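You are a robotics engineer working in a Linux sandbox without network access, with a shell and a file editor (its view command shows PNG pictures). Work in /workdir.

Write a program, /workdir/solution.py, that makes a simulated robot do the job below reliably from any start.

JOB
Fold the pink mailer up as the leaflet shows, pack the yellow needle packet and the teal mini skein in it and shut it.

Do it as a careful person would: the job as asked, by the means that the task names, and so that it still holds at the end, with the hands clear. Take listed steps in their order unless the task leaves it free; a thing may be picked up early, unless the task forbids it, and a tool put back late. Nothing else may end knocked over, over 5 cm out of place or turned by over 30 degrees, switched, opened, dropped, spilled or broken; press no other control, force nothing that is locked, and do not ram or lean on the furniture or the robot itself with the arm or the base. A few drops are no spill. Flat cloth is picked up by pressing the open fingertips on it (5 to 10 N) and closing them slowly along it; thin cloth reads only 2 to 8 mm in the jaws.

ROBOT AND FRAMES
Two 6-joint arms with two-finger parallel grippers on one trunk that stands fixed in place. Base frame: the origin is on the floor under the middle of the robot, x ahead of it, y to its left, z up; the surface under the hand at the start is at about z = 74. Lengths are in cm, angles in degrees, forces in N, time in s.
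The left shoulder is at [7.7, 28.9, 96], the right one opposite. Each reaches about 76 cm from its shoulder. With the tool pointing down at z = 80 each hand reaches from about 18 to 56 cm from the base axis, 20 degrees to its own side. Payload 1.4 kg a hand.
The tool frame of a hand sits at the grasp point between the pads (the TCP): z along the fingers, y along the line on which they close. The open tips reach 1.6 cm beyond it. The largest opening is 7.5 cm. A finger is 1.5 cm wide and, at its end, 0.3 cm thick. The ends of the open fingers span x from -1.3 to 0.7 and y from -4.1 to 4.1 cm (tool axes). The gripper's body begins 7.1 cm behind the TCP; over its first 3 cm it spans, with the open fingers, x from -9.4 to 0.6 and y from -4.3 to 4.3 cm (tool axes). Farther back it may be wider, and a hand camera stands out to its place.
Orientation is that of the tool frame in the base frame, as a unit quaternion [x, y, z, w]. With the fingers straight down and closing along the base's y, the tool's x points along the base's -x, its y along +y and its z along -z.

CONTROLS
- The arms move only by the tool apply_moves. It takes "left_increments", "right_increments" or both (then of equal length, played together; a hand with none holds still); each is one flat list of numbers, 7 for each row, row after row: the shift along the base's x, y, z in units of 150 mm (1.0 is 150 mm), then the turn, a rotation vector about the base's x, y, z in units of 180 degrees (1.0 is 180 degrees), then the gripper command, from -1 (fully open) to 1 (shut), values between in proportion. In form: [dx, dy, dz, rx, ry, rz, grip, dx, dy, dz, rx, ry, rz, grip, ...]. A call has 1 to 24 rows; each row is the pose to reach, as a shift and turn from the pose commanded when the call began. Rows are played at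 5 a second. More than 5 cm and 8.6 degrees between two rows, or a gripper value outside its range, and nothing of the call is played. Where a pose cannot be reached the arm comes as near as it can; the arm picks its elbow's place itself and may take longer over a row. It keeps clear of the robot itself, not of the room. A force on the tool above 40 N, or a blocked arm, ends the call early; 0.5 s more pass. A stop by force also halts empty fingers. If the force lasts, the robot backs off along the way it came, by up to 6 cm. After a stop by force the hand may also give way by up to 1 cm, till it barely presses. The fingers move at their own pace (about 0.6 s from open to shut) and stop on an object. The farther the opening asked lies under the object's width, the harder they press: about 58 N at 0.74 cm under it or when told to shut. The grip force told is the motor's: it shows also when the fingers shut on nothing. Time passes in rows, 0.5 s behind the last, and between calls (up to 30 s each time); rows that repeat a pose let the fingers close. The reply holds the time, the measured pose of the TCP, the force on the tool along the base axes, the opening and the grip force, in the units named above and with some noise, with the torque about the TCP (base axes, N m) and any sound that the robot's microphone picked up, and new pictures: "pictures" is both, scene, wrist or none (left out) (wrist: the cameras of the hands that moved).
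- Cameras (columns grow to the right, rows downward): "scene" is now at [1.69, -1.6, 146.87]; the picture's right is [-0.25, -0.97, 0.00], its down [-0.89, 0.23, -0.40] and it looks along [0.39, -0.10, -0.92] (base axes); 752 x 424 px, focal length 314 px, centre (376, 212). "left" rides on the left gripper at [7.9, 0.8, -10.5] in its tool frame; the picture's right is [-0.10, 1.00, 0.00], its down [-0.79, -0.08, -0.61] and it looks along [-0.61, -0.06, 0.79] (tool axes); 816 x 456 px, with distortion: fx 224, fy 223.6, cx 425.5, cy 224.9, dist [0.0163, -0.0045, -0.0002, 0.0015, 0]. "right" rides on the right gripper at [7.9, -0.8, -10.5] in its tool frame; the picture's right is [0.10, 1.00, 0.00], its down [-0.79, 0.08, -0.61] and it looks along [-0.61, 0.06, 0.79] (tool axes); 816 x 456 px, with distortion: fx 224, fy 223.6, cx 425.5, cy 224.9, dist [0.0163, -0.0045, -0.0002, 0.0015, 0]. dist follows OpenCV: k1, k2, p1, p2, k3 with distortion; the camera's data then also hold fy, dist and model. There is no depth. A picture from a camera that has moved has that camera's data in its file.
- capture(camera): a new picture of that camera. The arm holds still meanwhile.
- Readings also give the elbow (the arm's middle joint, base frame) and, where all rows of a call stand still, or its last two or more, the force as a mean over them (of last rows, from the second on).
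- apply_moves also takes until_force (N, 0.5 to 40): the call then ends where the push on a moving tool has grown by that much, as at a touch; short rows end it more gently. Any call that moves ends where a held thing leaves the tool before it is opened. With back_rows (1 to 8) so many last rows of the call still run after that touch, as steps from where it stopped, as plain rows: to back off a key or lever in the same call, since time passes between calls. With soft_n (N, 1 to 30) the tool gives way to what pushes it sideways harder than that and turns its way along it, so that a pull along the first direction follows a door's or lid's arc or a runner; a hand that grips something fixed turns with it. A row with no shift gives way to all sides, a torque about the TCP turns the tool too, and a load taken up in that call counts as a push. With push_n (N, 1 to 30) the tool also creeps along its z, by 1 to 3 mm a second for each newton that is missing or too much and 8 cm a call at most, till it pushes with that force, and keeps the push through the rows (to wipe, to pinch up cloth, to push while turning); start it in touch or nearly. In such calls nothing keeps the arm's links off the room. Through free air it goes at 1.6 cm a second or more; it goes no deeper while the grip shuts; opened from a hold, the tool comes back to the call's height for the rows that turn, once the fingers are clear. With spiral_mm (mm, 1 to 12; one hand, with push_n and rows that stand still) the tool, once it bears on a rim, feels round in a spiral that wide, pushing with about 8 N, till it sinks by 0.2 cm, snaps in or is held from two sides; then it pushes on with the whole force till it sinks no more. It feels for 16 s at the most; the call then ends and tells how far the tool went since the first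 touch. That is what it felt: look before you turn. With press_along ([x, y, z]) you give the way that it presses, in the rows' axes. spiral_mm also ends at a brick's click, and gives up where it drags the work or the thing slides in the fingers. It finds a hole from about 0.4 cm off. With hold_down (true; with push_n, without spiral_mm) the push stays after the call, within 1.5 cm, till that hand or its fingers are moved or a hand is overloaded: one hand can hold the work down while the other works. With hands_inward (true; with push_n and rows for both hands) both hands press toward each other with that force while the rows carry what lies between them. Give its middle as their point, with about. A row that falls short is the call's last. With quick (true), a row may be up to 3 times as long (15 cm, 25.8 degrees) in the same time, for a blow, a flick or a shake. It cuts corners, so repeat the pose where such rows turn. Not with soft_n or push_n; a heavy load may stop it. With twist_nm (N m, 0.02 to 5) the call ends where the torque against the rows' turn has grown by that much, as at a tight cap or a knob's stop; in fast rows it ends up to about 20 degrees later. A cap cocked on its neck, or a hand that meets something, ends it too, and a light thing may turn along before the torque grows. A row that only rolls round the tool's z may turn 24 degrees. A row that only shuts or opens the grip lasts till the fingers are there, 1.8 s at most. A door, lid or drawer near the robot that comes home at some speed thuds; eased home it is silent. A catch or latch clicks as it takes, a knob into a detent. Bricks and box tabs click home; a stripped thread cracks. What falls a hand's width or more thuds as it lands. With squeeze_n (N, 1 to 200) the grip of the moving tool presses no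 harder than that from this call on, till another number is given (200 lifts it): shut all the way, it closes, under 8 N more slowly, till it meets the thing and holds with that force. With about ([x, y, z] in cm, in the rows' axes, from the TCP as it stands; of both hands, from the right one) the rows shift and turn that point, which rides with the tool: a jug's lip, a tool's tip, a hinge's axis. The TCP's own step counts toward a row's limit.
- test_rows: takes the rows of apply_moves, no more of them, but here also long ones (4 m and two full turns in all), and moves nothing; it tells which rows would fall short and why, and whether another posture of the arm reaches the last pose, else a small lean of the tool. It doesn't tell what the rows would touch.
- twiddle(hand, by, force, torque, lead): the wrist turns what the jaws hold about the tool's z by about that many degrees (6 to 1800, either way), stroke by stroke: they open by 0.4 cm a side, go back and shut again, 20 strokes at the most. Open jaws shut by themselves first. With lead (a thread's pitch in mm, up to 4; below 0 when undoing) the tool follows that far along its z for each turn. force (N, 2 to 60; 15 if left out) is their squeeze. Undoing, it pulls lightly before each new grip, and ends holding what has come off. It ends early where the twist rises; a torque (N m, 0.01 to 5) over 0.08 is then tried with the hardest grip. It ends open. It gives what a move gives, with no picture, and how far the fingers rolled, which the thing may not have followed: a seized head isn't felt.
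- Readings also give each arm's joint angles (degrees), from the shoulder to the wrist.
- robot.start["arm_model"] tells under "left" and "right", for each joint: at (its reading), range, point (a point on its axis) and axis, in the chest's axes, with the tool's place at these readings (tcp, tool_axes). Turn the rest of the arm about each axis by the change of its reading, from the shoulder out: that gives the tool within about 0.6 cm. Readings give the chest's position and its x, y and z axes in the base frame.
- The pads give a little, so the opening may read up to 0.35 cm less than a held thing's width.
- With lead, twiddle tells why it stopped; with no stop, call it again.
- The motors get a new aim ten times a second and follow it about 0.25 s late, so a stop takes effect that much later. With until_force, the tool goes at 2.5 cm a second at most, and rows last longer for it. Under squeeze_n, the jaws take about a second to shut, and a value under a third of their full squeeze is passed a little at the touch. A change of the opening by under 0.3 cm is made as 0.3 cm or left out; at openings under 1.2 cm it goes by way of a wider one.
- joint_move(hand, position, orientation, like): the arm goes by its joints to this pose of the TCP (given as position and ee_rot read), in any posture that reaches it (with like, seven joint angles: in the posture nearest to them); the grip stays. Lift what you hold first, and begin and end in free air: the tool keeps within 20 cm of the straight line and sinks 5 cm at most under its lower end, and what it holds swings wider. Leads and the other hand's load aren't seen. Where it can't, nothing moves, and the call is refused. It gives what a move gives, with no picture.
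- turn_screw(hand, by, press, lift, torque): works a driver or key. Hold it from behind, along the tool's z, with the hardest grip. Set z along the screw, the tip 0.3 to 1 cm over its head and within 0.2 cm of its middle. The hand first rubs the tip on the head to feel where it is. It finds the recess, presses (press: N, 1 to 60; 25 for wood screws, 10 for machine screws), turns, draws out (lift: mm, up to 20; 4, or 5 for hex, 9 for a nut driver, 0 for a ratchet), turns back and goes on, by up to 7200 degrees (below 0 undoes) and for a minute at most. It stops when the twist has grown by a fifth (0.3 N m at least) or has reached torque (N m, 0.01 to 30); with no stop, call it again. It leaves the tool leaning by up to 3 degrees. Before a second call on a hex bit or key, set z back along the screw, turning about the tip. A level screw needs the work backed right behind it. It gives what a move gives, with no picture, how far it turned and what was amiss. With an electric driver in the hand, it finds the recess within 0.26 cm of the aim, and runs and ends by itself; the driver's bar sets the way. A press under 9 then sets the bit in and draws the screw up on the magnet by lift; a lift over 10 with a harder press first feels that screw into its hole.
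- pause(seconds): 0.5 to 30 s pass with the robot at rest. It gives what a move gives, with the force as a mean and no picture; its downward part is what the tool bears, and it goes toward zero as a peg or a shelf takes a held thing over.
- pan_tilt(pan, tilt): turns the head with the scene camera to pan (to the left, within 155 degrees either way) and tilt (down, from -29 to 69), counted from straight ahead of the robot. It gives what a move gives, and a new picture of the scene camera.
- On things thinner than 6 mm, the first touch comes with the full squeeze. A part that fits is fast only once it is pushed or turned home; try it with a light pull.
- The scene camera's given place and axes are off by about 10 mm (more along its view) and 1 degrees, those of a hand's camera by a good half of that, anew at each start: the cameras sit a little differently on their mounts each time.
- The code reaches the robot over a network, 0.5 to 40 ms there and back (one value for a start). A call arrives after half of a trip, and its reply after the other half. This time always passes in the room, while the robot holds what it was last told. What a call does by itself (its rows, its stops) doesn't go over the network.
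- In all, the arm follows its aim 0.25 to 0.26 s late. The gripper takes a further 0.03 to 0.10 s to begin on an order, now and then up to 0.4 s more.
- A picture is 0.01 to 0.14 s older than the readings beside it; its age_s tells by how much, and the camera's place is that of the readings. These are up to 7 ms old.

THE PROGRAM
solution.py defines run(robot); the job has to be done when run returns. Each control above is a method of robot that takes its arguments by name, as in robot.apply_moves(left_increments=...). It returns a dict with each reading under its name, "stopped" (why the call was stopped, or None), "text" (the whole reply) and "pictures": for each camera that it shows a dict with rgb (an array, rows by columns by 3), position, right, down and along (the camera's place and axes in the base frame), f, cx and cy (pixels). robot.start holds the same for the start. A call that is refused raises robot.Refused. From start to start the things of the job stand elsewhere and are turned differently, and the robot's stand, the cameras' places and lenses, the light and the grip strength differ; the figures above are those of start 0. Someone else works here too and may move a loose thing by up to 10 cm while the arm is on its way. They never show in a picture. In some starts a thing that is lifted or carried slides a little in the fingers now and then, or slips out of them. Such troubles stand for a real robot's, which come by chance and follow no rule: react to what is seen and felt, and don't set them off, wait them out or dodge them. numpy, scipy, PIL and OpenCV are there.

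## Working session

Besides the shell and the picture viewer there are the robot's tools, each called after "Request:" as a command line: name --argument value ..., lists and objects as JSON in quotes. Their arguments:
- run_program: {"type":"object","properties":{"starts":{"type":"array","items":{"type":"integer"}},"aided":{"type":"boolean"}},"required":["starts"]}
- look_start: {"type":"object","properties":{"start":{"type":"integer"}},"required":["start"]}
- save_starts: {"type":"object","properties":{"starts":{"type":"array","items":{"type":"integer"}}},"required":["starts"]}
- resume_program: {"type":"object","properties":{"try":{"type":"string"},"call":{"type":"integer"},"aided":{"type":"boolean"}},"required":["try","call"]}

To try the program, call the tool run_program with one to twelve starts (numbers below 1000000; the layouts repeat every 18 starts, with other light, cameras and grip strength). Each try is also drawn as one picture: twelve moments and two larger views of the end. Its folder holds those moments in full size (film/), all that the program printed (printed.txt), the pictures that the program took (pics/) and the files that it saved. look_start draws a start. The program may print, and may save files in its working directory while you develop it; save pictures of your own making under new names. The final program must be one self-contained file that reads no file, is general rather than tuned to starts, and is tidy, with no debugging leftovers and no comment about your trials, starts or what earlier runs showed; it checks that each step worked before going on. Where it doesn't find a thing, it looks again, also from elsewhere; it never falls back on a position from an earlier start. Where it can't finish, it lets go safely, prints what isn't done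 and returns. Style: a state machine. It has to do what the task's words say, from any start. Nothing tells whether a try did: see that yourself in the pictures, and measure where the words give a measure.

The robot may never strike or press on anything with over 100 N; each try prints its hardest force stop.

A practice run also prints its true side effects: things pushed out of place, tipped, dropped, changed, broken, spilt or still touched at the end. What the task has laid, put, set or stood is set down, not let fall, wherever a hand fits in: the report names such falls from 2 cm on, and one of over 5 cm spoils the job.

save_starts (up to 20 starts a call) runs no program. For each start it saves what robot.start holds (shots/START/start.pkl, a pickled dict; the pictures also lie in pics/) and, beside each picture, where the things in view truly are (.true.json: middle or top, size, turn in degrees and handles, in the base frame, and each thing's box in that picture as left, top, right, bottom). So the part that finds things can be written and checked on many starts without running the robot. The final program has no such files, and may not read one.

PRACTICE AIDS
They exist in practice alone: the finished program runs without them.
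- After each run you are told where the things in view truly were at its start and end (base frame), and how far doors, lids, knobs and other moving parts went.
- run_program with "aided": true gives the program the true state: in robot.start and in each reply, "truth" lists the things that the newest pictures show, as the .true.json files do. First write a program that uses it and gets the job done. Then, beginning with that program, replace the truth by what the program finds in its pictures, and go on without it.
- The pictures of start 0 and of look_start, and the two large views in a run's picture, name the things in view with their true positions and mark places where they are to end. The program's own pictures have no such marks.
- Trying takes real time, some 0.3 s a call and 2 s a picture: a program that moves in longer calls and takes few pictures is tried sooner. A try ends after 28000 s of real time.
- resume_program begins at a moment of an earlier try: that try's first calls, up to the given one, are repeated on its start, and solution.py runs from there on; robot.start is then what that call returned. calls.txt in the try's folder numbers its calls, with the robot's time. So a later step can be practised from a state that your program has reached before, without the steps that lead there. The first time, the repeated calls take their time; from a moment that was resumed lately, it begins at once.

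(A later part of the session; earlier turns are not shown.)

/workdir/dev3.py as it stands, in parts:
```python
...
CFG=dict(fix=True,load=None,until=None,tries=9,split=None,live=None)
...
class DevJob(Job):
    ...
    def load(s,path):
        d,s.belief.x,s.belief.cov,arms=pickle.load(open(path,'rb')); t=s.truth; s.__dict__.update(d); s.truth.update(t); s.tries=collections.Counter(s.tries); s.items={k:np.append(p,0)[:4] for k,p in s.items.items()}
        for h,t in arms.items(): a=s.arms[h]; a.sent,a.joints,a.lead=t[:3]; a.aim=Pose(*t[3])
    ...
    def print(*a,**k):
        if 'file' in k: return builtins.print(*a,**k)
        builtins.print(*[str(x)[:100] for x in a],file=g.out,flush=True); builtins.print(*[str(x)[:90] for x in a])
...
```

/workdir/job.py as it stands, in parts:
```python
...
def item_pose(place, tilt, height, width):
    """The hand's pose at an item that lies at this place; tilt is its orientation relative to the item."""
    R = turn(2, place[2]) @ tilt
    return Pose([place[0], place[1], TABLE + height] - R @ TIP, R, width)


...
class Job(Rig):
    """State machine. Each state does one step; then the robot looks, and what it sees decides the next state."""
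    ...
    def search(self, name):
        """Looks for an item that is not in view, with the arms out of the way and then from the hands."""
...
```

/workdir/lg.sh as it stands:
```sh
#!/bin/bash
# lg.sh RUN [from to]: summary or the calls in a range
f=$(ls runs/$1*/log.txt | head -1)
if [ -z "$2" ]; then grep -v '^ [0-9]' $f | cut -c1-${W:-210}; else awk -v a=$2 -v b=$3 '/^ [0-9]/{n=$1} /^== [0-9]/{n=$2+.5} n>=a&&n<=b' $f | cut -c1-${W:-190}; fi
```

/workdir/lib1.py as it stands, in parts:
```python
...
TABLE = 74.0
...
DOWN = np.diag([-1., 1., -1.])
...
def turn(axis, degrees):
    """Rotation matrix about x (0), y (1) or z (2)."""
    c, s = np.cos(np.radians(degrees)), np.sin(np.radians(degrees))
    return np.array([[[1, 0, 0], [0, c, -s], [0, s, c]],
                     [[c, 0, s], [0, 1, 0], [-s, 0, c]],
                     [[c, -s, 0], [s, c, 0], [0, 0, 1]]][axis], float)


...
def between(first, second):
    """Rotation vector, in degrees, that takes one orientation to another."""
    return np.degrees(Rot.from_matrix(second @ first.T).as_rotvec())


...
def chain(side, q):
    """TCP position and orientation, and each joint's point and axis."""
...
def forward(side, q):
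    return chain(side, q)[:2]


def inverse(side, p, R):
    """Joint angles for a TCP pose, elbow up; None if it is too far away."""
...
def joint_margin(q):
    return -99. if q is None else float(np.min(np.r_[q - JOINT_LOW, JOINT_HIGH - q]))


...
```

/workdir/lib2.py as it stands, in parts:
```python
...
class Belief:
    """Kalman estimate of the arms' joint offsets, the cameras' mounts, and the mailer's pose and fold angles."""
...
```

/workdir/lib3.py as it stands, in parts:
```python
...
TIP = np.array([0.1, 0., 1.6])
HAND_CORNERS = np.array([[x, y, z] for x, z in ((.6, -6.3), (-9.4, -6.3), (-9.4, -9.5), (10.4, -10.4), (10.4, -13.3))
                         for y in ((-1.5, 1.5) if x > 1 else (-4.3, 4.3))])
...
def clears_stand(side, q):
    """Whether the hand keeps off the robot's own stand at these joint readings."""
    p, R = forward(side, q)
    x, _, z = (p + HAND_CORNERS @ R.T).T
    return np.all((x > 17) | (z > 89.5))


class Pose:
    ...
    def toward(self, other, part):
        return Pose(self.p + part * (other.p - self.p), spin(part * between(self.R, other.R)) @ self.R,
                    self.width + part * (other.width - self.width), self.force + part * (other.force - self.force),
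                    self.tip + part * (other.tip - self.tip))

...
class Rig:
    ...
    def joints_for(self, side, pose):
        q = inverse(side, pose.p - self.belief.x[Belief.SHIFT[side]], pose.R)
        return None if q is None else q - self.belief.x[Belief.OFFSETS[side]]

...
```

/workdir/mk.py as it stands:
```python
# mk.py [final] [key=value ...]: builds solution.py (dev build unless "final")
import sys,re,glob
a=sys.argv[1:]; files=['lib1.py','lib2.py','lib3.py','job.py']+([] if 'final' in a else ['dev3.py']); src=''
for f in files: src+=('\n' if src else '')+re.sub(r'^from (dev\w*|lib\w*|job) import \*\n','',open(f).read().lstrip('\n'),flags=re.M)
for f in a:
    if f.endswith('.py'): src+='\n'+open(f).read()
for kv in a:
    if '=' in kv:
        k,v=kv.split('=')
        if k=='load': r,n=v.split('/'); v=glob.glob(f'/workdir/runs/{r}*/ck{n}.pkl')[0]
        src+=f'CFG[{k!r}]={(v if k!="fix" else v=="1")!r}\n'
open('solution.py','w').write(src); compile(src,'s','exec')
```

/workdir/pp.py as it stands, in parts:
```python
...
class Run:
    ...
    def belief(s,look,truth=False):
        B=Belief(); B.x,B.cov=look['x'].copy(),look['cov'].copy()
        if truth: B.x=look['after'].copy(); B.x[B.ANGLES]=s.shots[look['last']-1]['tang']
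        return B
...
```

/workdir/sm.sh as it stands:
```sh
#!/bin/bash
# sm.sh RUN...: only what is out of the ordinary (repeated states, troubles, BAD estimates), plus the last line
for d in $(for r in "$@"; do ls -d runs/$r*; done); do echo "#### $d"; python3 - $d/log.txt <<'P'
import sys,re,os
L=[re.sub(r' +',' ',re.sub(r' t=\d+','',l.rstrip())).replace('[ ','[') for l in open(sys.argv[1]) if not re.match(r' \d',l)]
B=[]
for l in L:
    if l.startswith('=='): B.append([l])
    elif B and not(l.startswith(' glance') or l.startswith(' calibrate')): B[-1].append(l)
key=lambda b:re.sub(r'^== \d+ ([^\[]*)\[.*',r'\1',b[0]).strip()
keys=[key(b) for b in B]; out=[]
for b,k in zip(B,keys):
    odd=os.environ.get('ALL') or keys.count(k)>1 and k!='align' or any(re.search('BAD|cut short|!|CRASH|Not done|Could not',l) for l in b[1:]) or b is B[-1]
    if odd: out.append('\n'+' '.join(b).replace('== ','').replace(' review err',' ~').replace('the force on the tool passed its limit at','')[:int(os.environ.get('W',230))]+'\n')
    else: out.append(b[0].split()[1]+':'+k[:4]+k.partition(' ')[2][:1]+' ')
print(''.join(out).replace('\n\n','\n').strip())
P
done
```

```bash
cd /workdir && W=260 ./sm.sh 110_start55 | tail -12; W=230 ./lg.sh 110_start55 365 380 | head -20; grep -h "  !" runs/*/log.txt | grep -o "would meet [a-z' ]*" | sort | uniq -c
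```

```text
#### runs/110_start55
0:expl 5:cali 49:parks 65:alig 
78 lift_back [30.8 -0.2 -90. ]   BAD ~[-0. 0.2 -0. ] RW=22/16
108:set_ 125:rais 160:foldr 186:foldl 212:squa 224:liftr 242:rollr 286:liftl 302:rolll 341:bend 
365 park packet [36.3 0.1 -89. ] front=90 back=91 lid=-9 flap=63 RW=16 park packet was cut short: the packet is not in the jaws  ~[0.3 0.2 -0.4]
378 park packet [36.3 0.1 -89. ] front=90 back=91 lid=-9 flap=63 RW=16  ! 379 take:6 right hand out of reach, approached as far as the arm can: row 9 (row 9: the arm would meet the robot's body; short by 0.9 cm and 2.0 degrees) park packet was cut short: right
389 park packet [36.3 0.1 -89. ] front=90 back=91 lid=-9 flap=63 RW=16  ! 390 take:6 right hand out of reach, approached as far as the arm can: row 9 (row 9: the arm would meet the robot's body; short by 1.8 cm and 4.0 degrees) park packet was cut short: right
400 park packet [36.3 0.1 -89. ] front=90 back=91 lid=-9 flap=63 RW=16  ! 401 take:6 right hand out of reach, approached as far as the arm can: row 10 (row 10: the arm would meet the robot's body; short by 1.6 cm and 4.0 degrees) park packet was cut short: rig
411 park packet [36.3 0.1 -89. ] front=90 back=91 lid=-9 flap=63 RW=16  ! 412 take:6 right hand out of reach, approached as far as the arm can: row 10 (row 10: the arm would meet the robot's body; short by 1.3 cm and 3.0 degrees) park packet was cut short: rig
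end 422 [36.3 0.1 -89. ] base=0 front=90 back=91 lid=-9 flap=63 RFE=90 RBE=90 RO=90 RT=90 RI=89 RW=16 LFE=90 LBE=90 LO=90 LT=90 LI=89 LW=0 cpu=20
== 365 park packet [ 36.3   0.1 -89. ] front=90 back=91 lid=-9 flap=63 RW=16 t=801
 366 take:6 R[37.1 -11.6 6.9] e[-0.1 -0.4 -0.1] f[0 0 1] w6.6 
 369 take:14 R[37.2 -12. 0.7] e[-0.1 -0.5 -0.1] f[0 0 0] w6.6 
 370 take:15 R[37.3 -11.7 0.6] e[0.1 -0.2 -0.2] f[1 0 0] w0.0 
park packet was cut short: the packet is not in the jaws
 371 back_off:5 L[-20.7 -5.4 21.7] e[0.1 0.3 0.1] f[0 0 -1] w7.5 
 372 back_off:5 R[38.7 -12. 8.5] e[0.3 0.4 0.1] f[0 -1 0] w1.5 
 373 withdraw:4 L[-19.2 -5.4 13.8] e[-0.2 -0.6 -0.2] f[-1 1 -1] w7.5 
 374 withdraw:4 R[19. -5.1 14. ] e[0.1 0.2 -0.1] f[0 0 -1] w7.5 
 review err[ 0.3 0.2 -0.4] 
== 378 park packet [ 36.3   0.1 -89. ] front=90 back=91 lid=-9 flap=63 RW=16 t=822
  ! 379 take:6 right hand out of reach, approached as far as the arm can: row 9 (row 9: the arm would meet the robot's body; short by 0.9 cm and 2.0 degrees)
 379 take:6 R[38.5 -17.6 7.8] e[-3.3 1.9 0.8] f[0 1 1] w6.5 right hand out of reach, approached as far as the arm can: row 9 (row 
park packet was cut short: right hand out of reach, approached as far as the arm can: row 9 (row 9: the arm would meet the robo
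 380 back_off:5 L[-20.9 -5.4 21.4] e[0. 0.4 0.1] f[1 0 -1] w7.5 
      1 would meet the other arm
      7 would meet the robot's body
```

View /workdir/runs/110_start55/film.png

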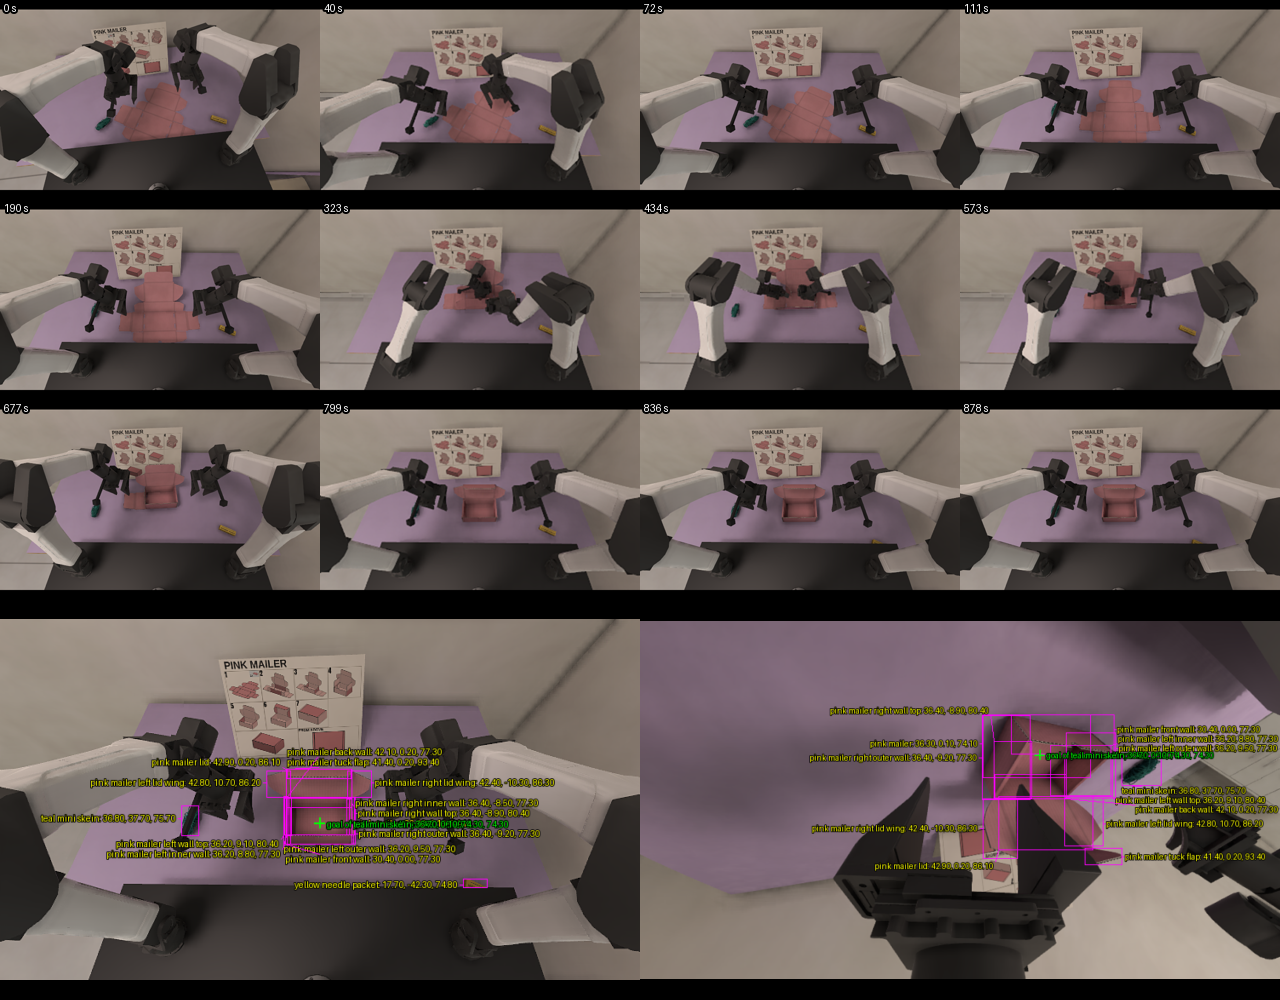

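```bash
cd /workdir && grep -h "would meet the robot" runs/*/log.txt | cut -c1-120 | head -8; cat > exp/probe.py <<'E'
def run(robot):
    g=DevJob(robot); g.load(CFG['load']); side='right'; res=[]
    print(g.items['packet'], g.belief.x[g.belief.OFFSETS[side]])
    p0,R0=g.arms[side].sent
    def test(qs):
        rows=[]
        for q in qs:
            p,R=forward(side,q); rows+=[*(p-p0)/15,*between(R0,R)/180,-.7]
        return robot.test_rows(right_increments=[float(v) for v in rows])['text']
    rng=np.random.default_rng(0); n=0
    while n<260:
        tip=np.array([rng.uniform(12,24),rng.uniform(-56,-22),TABLE+rng.choice([.8,.8,5])])
        R=turn(1,rng.uniform(-10,35))@turn(0,rng.uniform(-45,45))@turn(2,rng.uniform(-130,130))@DOWN
        q=inverse(side,tip-R@TIP,R)
        if joint_margin(q)<2: continue
        p,R=forward(side,q); c=(p+HAND_CORNERS@R.T)
        if not 11<c[:,0].min()<22: continue
        hi=inverse(side,p+[10,0,3],R)
        if joint_margin(hi)<1: continue
        n+=1; t=test([hi,q]); res.append((q,t))
        if n<4: print(t[:400])
    pickle.dump(res,open('probe.pkl','wb'))
E
python3 mk.py exp/probe.py load=110_start55/378
```

```text
  ! 393 pack:12 right hand out of reach, approached as far as the arm can: row 4 (row 4: the arm would meet the robot's 
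  ! 430 pack:16 left hand out of reach, approached as far as the arm can: row 13 (row 13: the arm would meet the robot's
  ! 454 pack:16 left hand out of reach, approached as far as the arm can: row 13 (row 13: the arm would meet the robot's
  ! 379 take:6 right hand out of reach, approached as far as the arm can: row 9 (row 9: the arm would meet the robot's b
  ! 390 take:6 right hand out of reach, approached as far as the arm can: row 9 (row 9: the arm would meet the robot's b
  ! 401 take:6 right hand out of reach, approached as far as the arm can: row 10 (row 10: the arm would meet the robot's
  ! 412 take:6 right hand out of reach, approached as far as the arm can: row 10 (row 10: the arm would meet the robot's
```

Request:
resume_program --try "110_start55" --call 378 --aided true

```text
start 55: the program ran to its end; ended at 831 s after 260 calls; force stops 0; side effects: none; picture: runs/120_start55/film.png
truly, at the start (base frame, cm): pink mailer middle [26.3, -0.5, 74.1], turned -117.0 degrees; yellow needle packet middle [25.5, -37.2, 74.8], turned 64.0 degrees; pink mailer inside top [26.7, -0.7, 74.3], turned -117.0 degrees; teal mini skein middle [29.9, 27.1, 75.7], turned -49.0 degrees; pink mailer left outer wall middle [32.0, 10.6, 74.1], turned to -0.0 degrees (shut 90.0, open 0.0); pink mailer right lid wing middle [37.6, -18.1, 74.1], turned to 0.0 degrees (shut 90.0, open 0.0); pink mailer left wall top middle [33.6, 13.7, 74.1], turned to 0.0 degrees (shut 90.0, open 0.0); pink mailer right back ear middle [29.0, -14.9, 74.1], turned to 0.0 degrees (shut 90.0, open 0.0); pink mailer left inner wall middle [35.2, 16.8, 74.1], turned to 0.0 degrees (shut 90.0, open 0.0); pink mailer left front ear middle [23.7, 13.9, 74.1],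 turned to -0.0 degrees (shut 90.0, open 0.0); pink mailer left back ear middle [39.6, 5.8, 74.1], turned to 0.0 degrees (shut 90.0, open 0.0); pink mailer lid middle [42.3, -8.7, 74.1], turned to -0.0 degrees (shut 90.0, open 0.0); pink mailer back wall middle [34.4, -4.6, 74.1], turned to -0.0 degrees (shut 90.0, open 0.0); pink mailer front wall middle [18.3, 3.6, 74.1], turned to 0.0 degrees (shut 90.0, open 0.0); pink mailer tuck flap middle [49.9, -12.5, 74.1], turned to -0.0 degrees (shut 90.0, open 0.0); pink mailer right outer wall middle [20.6, -11.6, 74.1], turned to -0.0 degrees (shut 90.0, open 0.0)
truly, at the end (base frame, cm): pink mailer middle [36.3, 0.1, 74.1], turned -89.0 degrees; yellow needle packet middle [17.7, -42.3, 74.8], turned 65.0 degrees; pink mailer inside top [36.7, 0.1, 74.3], turned -89.0 degrees; teal mini skein middle [36.8, 37.7, 75.7], turned -2.0 degrees; pink mailer right lid wing middle [42.4, -10.3, 86.3], turned to 15.8 degrees (shut 90.0, open 0.0); pink mailer right wall top middle [36.4, -8.9, 80.4], turned to 90.5 degrees (shut 90.0, open 0.0); pink mailer left wall top middle [36.2, 9.1, 80.4], turned to 90.4 degrees (shut 90.0, open 0.0); pink mailer left lid wing middle [42.8, 10.7, 86.2], turned to 0.1 degrees (shut 90.0, open 0.0); pink mailer left front ear middle [32.9, 9.1, 77.2], turned to 89.5 degrees (shut 90.0, open 0.0); pink mailer right outer wall middle [36.4, -9.2, 77.3], turned to 89.6 degrees (shut 90.0, open 0.0); pink mailer left outer wall middle [36.2, 9.5, 77.3], turned to 89.6 degrees (shut 90.0, open 0.0); pink mailer right inner wall middle [36.4, -8.5, 77.3], turned to 88.9 degrees (shut 90.0, open 0.0); pink mailer left inner wall middle [36.2, 8.8, 77.3], turned to 88.9 degrees (shut 90.0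, open 0.0); pink mailer left back ear middle [39.4, 9.2, 77.1], turned to 89.5 degrees (shut 90.0, open 0.0); pink mailer right back ear middle [39.6, -8.9, 77.1], turned to 89.5 degrees (shut 90.0, open 0.0); pink mailer tuck flap middle [41.4, 0.2, 93.4], turned to 63.3 degrees (shut 90.0, open 0.0)
truly, parts that move: pink mailer left outer wall turns from 90 (shut) to 0 (open) degrees: -0 at the start, -0.2 to 90.3 on the way, 89.6 at the end; pink mailer right lid wing turns from 90 (shut) to 0 (open) degrees: 0 at the start, 0 to 32.5 on the way, 15.8 at the end; pink mailer left wall top turns from 90 (shut) to 0 (open) degrees: 0 at the start, -1 to 98.1 on the way, 90.4 at the end; pink mailer right back ear turns from 90 (shut) to 0 (open) degrees: 0 at the start, -9.7 to 140.1 on the way, 89.5 at the end; pink mailer left inner wall turns from 90 (shut) to 0 (open) degrees: 0 at the start, -0.1 to 109.2 on the way, 88.9 at the end; pink mailer left front ear turns from 90 (shut) to 0 (open) degrees: -0 at the start, -10.2 to 145.4 on the way, 89.5 at the end; pink mailer left back ear turns from 90 (shut) to 0 (open) degrees: 0 at the start, -1.1 to 140 on the way, 89.5 at the end; pink mailer lid turns from 90 (shut) to 0 (open) degrees: -0 at the start, -26 to 2.9 on the way, -8.7 at the end
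[ 17.6 -41.7  60.    0. ] [-0.8  0.1  0.6 -2.3 -0.6 -3.5]
right hand would fall short: row 2 (row 2: the arm would meet the robot's body; short by 1.9 cm and 0.0 degrees; no clear posture reaches the last pose from here; it does with the tool turned by [-14.0, 19.0, 19.0] degrees about the base axes)
right hand would fall short: row 2 (row 2: the arm would meet the robot's body; short by 3.7 cm and 0.0 degrees; no clear posture reaches the last pose from here)
every row is in reach
```

```bash
cd /workdir && python3 - <<'E'
from job import *
import pickle
np.set_printoptions(precision=1,suppress=True,linewidth=200)
res=pickle.load(open('runs/120_start55/probe.pkl','rb'))
print(collections.Counter(re.sub(r'[-\d.]+','#',t)[:90] for q,t in res))
rows=[]
for q,t in res:
    p,R,pts,axes=chain('right',q); c=p+HAND_CORNERS@R.T
    low=c[c[:,2]<89.5]; m=re.search(r'short by ([\d.]+) cm',t)
    rows.append((low[:,0].min() if len(low) else 99, 'reach' not in t[:30] , float(m[1]) if m else 0, q, p, c, pts))
import matplotlib; matplotlib.use('Agg'); import matplotlib.pyplot as plt
f,ax=plt.subplots(1,3,figsize=(16,5.5))
for mx,bad,short,q,p,c,pts in rows:
    k=np.argmin(c[:,0]+100*(c[:,2]>89.5)); col='r' if bad else 'g'
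    ax[0].plot(c[k,0],c[k,1],col+'.'); ax[1].plot(c[k,0],c[k,2],col+'.'); ax[2].plot(mx,pts[4][0],col+'.')
plt.tight_layout(); plt.savefig('v/a.png',dpi=80)
E
```

```text
Counter({'every row is in reach': 150, "right hand would fall short: row # (row #: the arm would meet the robot's body; short by #": 110})Traceback (most recent call last):
  File "<stdin>", line 11, in <module>
ModuleNotFoundError: No module named 'matplotlib'
```

```bash
cd /workdir && cat > t13.py <<'E'
from job import *
import pickle
np.set_printoptions(precision=1,suppress=True,linewidth=200)
res=pickle.load(open('runs/120_start55/probe.pkl','rb'))
im=np.full((500,1500,3),255,'u1'); odd=[]
for q,t in res:
    p,R,pts,axes=chain('right',q); c=p+HAND_CORNERS@R.T; bad='short' in t; m=re.search(r'short by ([\d.]+) cm',t)
    k=np.argmin(c[:,0]+100*(c[:,2]>89.5)); col=(0,0,255) if bad else (0,160,0)
    for j,(a,b) in enumerate((((c[k,0]-10)*40,(-c[k,1]-15)*10),((c[k,0]-10)*40,(95-c[k,2])*22),((c[k,0]-10)*40,(pts[4][0]-10)*15))):
        cv2.circle(im,(int(500*j+a),int(b)),3,col,-1)
    if bad==bool(clears_stand('right',q)): odd.append((bad,k,c[k],p,pts[4],pts[3],q,m and m[1]))
for j in range(3):
    for x in (15,17,19): cv2.line(im,(500*j+(x-10)*40,0),(500*j+(x-10)*40,500),(200,200,200))
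cv2.imwrite('v/a.png',im)
print(sum(o[0] for o in odd),len(odd))
for o in [o for o in odd if o[0]][:22]: print(*o[1:])
E
python3 t13.py
```

```text
13 83
1 [ 17.6 -34.5  81. ] [ 19.1 -39.8  75.7] [ 26.2 -26.   83. ] [ 30.8 -25.1  88.8] [ 11.3  47.8 137.4  33.9 124.8 -48.7] 1.0
0 [ 17.8 -33.2  81.8] [ 21.6 -29.6  76.2] [ 24.  -40.8  89. ] [ 26. -42.  96.] [-31.   27.1 145.   26.   69.6  38.2] 0.6
1 [ 18.3 -27.1  82.6] [ 19.6 -23.2  76.1] [ 26.7 -26.3  91.5] [ 29.5 -25.8  98.3] [ 10.2  22.  143.4  37.6  60.6 -90.6] 0.6
3 [ 17.  -26.8  85.1] [ 22.5 -33.   76.4] [ 25.5 -30.7  93.1] [ 27.5 -30.7 100.2] [  -1.9   13.6  148.2   34.2   84.8 -115.4] 1.4
0 [ 17.2 -23.9  87.8] [ 18.  -22.6  80.4] [ 26.2 -29.9  93.6] [ 29.7 -29.9 100.1] [  0.1  17.4 143.2  48.   79.   79.7] 2.9
0 [ 18.3 -29.4  87.1] [ 17.8 -25.7  80.4] [ 29.  -28.9  93. ] [ 32.5 -28.8  99.5] [  2.7  22.9 136.4  49.2  85.7  34.2] 1.9
1 [ 17.4 -18.8  86. ] [ 19.8 -23.4  80.4] [ 25.8 -13.2  92.8] [ 28.4 -11.1  99.4] [ 40.2  27.1 129.4  50.5 100.1 -13.2] 0.9
0 [ 17.4 -41.5  86.1] [ 17.3 -36.7  80.2] [ 28.4 -45.1  90.3] [ 32.3 -47.7  96. ] [-34.   36.9 123.6  59.   90.9  14.4] 3.2
3 [ 17.5 -34.6  80.7] [ 22.  -44.8  76. ] [ 27.7 -33.2  87.3] [ 31.  -33.7  93.9] [  -8.5   34.6  139.9   32.3  122.1 -111.2] 0.9
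0 [ 17.4 -41.2  86.2] [ 22.3 -42.7  80.6] [ 21.3 -42.9  97.7] [ 19.9 -41.7 104.9] [-40.1  -4.5 151.8  19.2  97.1  41.2] 0.9
2 [ 17.8 -42.5  83.4] [ 23.6 -34.4  76.4] [ 24.4 -38.8  93. ] [ 25.1 -39.1 100.4] [-25.5  12.7 149.   24.4  92.6  79.5] 0.6
0 [ 17.6 -28.1  87.4] [ 20.1 -26.   80.4] [ 25.  -35.2  94.1] [ 27.5 -35.9 101. ] [-15.4  12.8 146.1  41.6  77.1  64.4] 0.9
1 [ 17.9 -42.   86.9] [ 18.7 -45.5  80.2] [ 26.6 -34.2  90.4] [ 29.9 -34.8  97. ] [-11.4  25.8 142.5  38.  122.8 -84. ] 1.6
```

View /workdir/v/a.png

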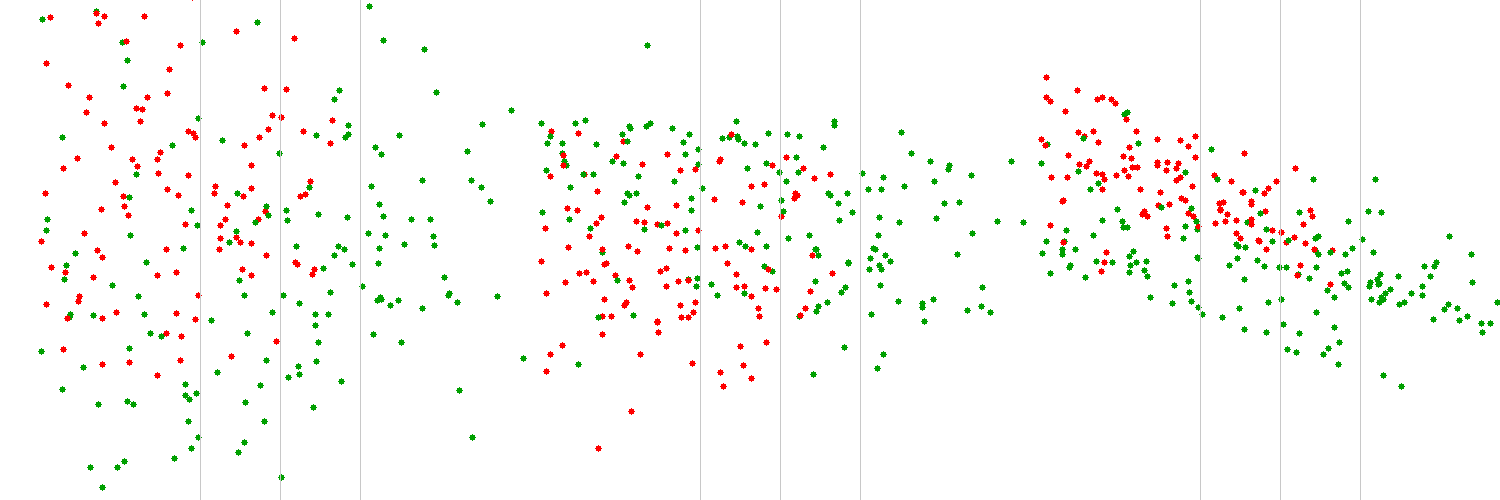

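```bash
cd /workdir && cat > t14.py <<'E'
from job import *
J=Job.__new__(Job); J.belief=Belief()
def ok(side,pose,lim):
    q=J.joints_for(side,pose)
    if joint_margin(q)<4 or q[2]<28: return False
    p,R=forward(side,q); x,_,z=(p+HAND_CORNERS@R.T).T
    return np.all((x>lim)|(z>89.5))
def feas(place,flips,leans,sways,lim=18.6):
    for flip,lean,sway in itertools.product(flips,leans,sways):
        tilt=turn(2,flip)@turn(0,sway)@turn(1,-lean)@DOWN
        if ok('right',item_pose(place,tilt,.8,6.5),lim) and ok('right',item_pose(place,tilt,7,6.5),lim):
            low=item_pose(place,tilt,.8,6.5); goal=item_pose((37,-38,-flip),tilt,.8,6.5)
            if all(ok('right',low.toward(goal,t),17) for t in np.linspace(0,1,9)): return flip,lean,sway
for label,a in (('now',((0,180),(15,0,32,-15,45,-32),(0,10,-10,20,-20,30,-30))),('twist',((0,180,30,-30,150,210),(15,0,32,-15,45,-32),(0,10,-10,20,-20))),('twist-45',((0,180,30,-30,150,210),(15,0,32,-15,45,-32,55),(0,10,-10,20,-20)))):
    print(label)
    for y in (-25,-42):
        out=[]
        for yaw in (0,30,65,90,115,150):
            for x in np.arange(12,28):
                f=feas((x,y,yaw),*a)
                if f: out.append(f'{yaw}:{x:.0f}{f}'); break
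        print(' ',y,*out)
E
python3 t14.py
```

```text
now
  -25 0:15(0, -32, 0) 30:18(0, -32, 0) 65:18(0, -15, 30) 90:19(0, 15, 30) 115:18(180, -15, -30) 150:17(180, -32, -10)
  -42 0:15(0, -32, 0) 30:18(0, -32, 0) 65:18(0, -15, 30) 90:19(0, 0, 30) 115:18(180, -15, -30) 150:17(180, -32, -10)
twist
  -25 0:15(0, -32, 0) 30:15(-30, -32, 0) 65:18(-30, -32, 0) 90:19(210, -32, -20) 115:17(210, -32, -20) 150:15(210, -32, 0)
  -42 0:15(0, -32, 0) 30:15(-30, -32, 0) 65:18(-30, -32, 0) 90:19(210, -32, -20) 115:17(210, -32, -20) 150:15(210, -32, 0)
twist-45
  -25 0:15(0, -32, 0) 30:15(-30, -32, 0) 65:18(-30, -32, 0) 90:19(210, -32, -20) 115:17(210, -32, -20) 150:15(210, -32, 0)
  -42 0:15(0, -32, 0) 30:15(-30, -32, 0) 65:18(-30, -32, 0) 90:19(210, -32, -20) 115:17(210, -32, -20) 150:15(210, -32, 0)
```

```bash
cd /workdir && ls && wc -l lib1.py lib2.py lib3.py job.py dev3.py mk.py && cat mk.py
```

```text
V.pkl
__pycache__
c.sh
cap.py
crop.py
d.sh
dev.py
dev2.py
dev3.py
dry.py
dry2.py
exp
film.pkl
fit1.pkl
geo.py
hand.py
job.py
keep
lg.sh
lib1.py
lib2.py
lib3.py
mk.py
mont.py
old
opt.py
pics
pin.py
pp.py
pr.sh
runs
shots
show.py
sm.sh
solution.py
start0
t1.py
t10.py
t11.py
t12.py
t13.py
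t14.py
t2.py
t3.py
t4.py
t5.py
t6.py
t7.py
t8.py
t9.py
t_item.py
tab.py
top.py
v
x.sh
   198 lib1.py
   459 lib2.py
   206 lib3.py
   927 job.py
    98 dev3.py
    12 mk.py
  1900 total
# mk.py [final] [key=value ...]: builds solution.py (dev build unless "final")
import sys,re,glob
a=sys.argv[1:]; files=['lib1.py','lib2.py','lib3.py','job.py']+([] if 'final' in a else ['dev3.py']); src=''
for f in files: src+=('\n' if src else '')+re.sub(r'^from (dev\w*|lib\w*|job) import \*\n','',open(f).read().lstrip('\n'),flags=re.M)
for f in a:
    if f.endswith('.py'): src+='\n'+open(f).read()
for kv in a:
    if '=' in kv:
        k,v=kv.split('=')
        if k=='load': r,n=v.split('/'); v=glob.glob(f'/workdir/runs/{r}*/ck{n}.pkl')[0]
        src+=f'CFG[{k!r}]={(v if k!="fix" else v=="1")!r}\n'
open('solution.py','w').write(src); compile(src,'s','exec')
```

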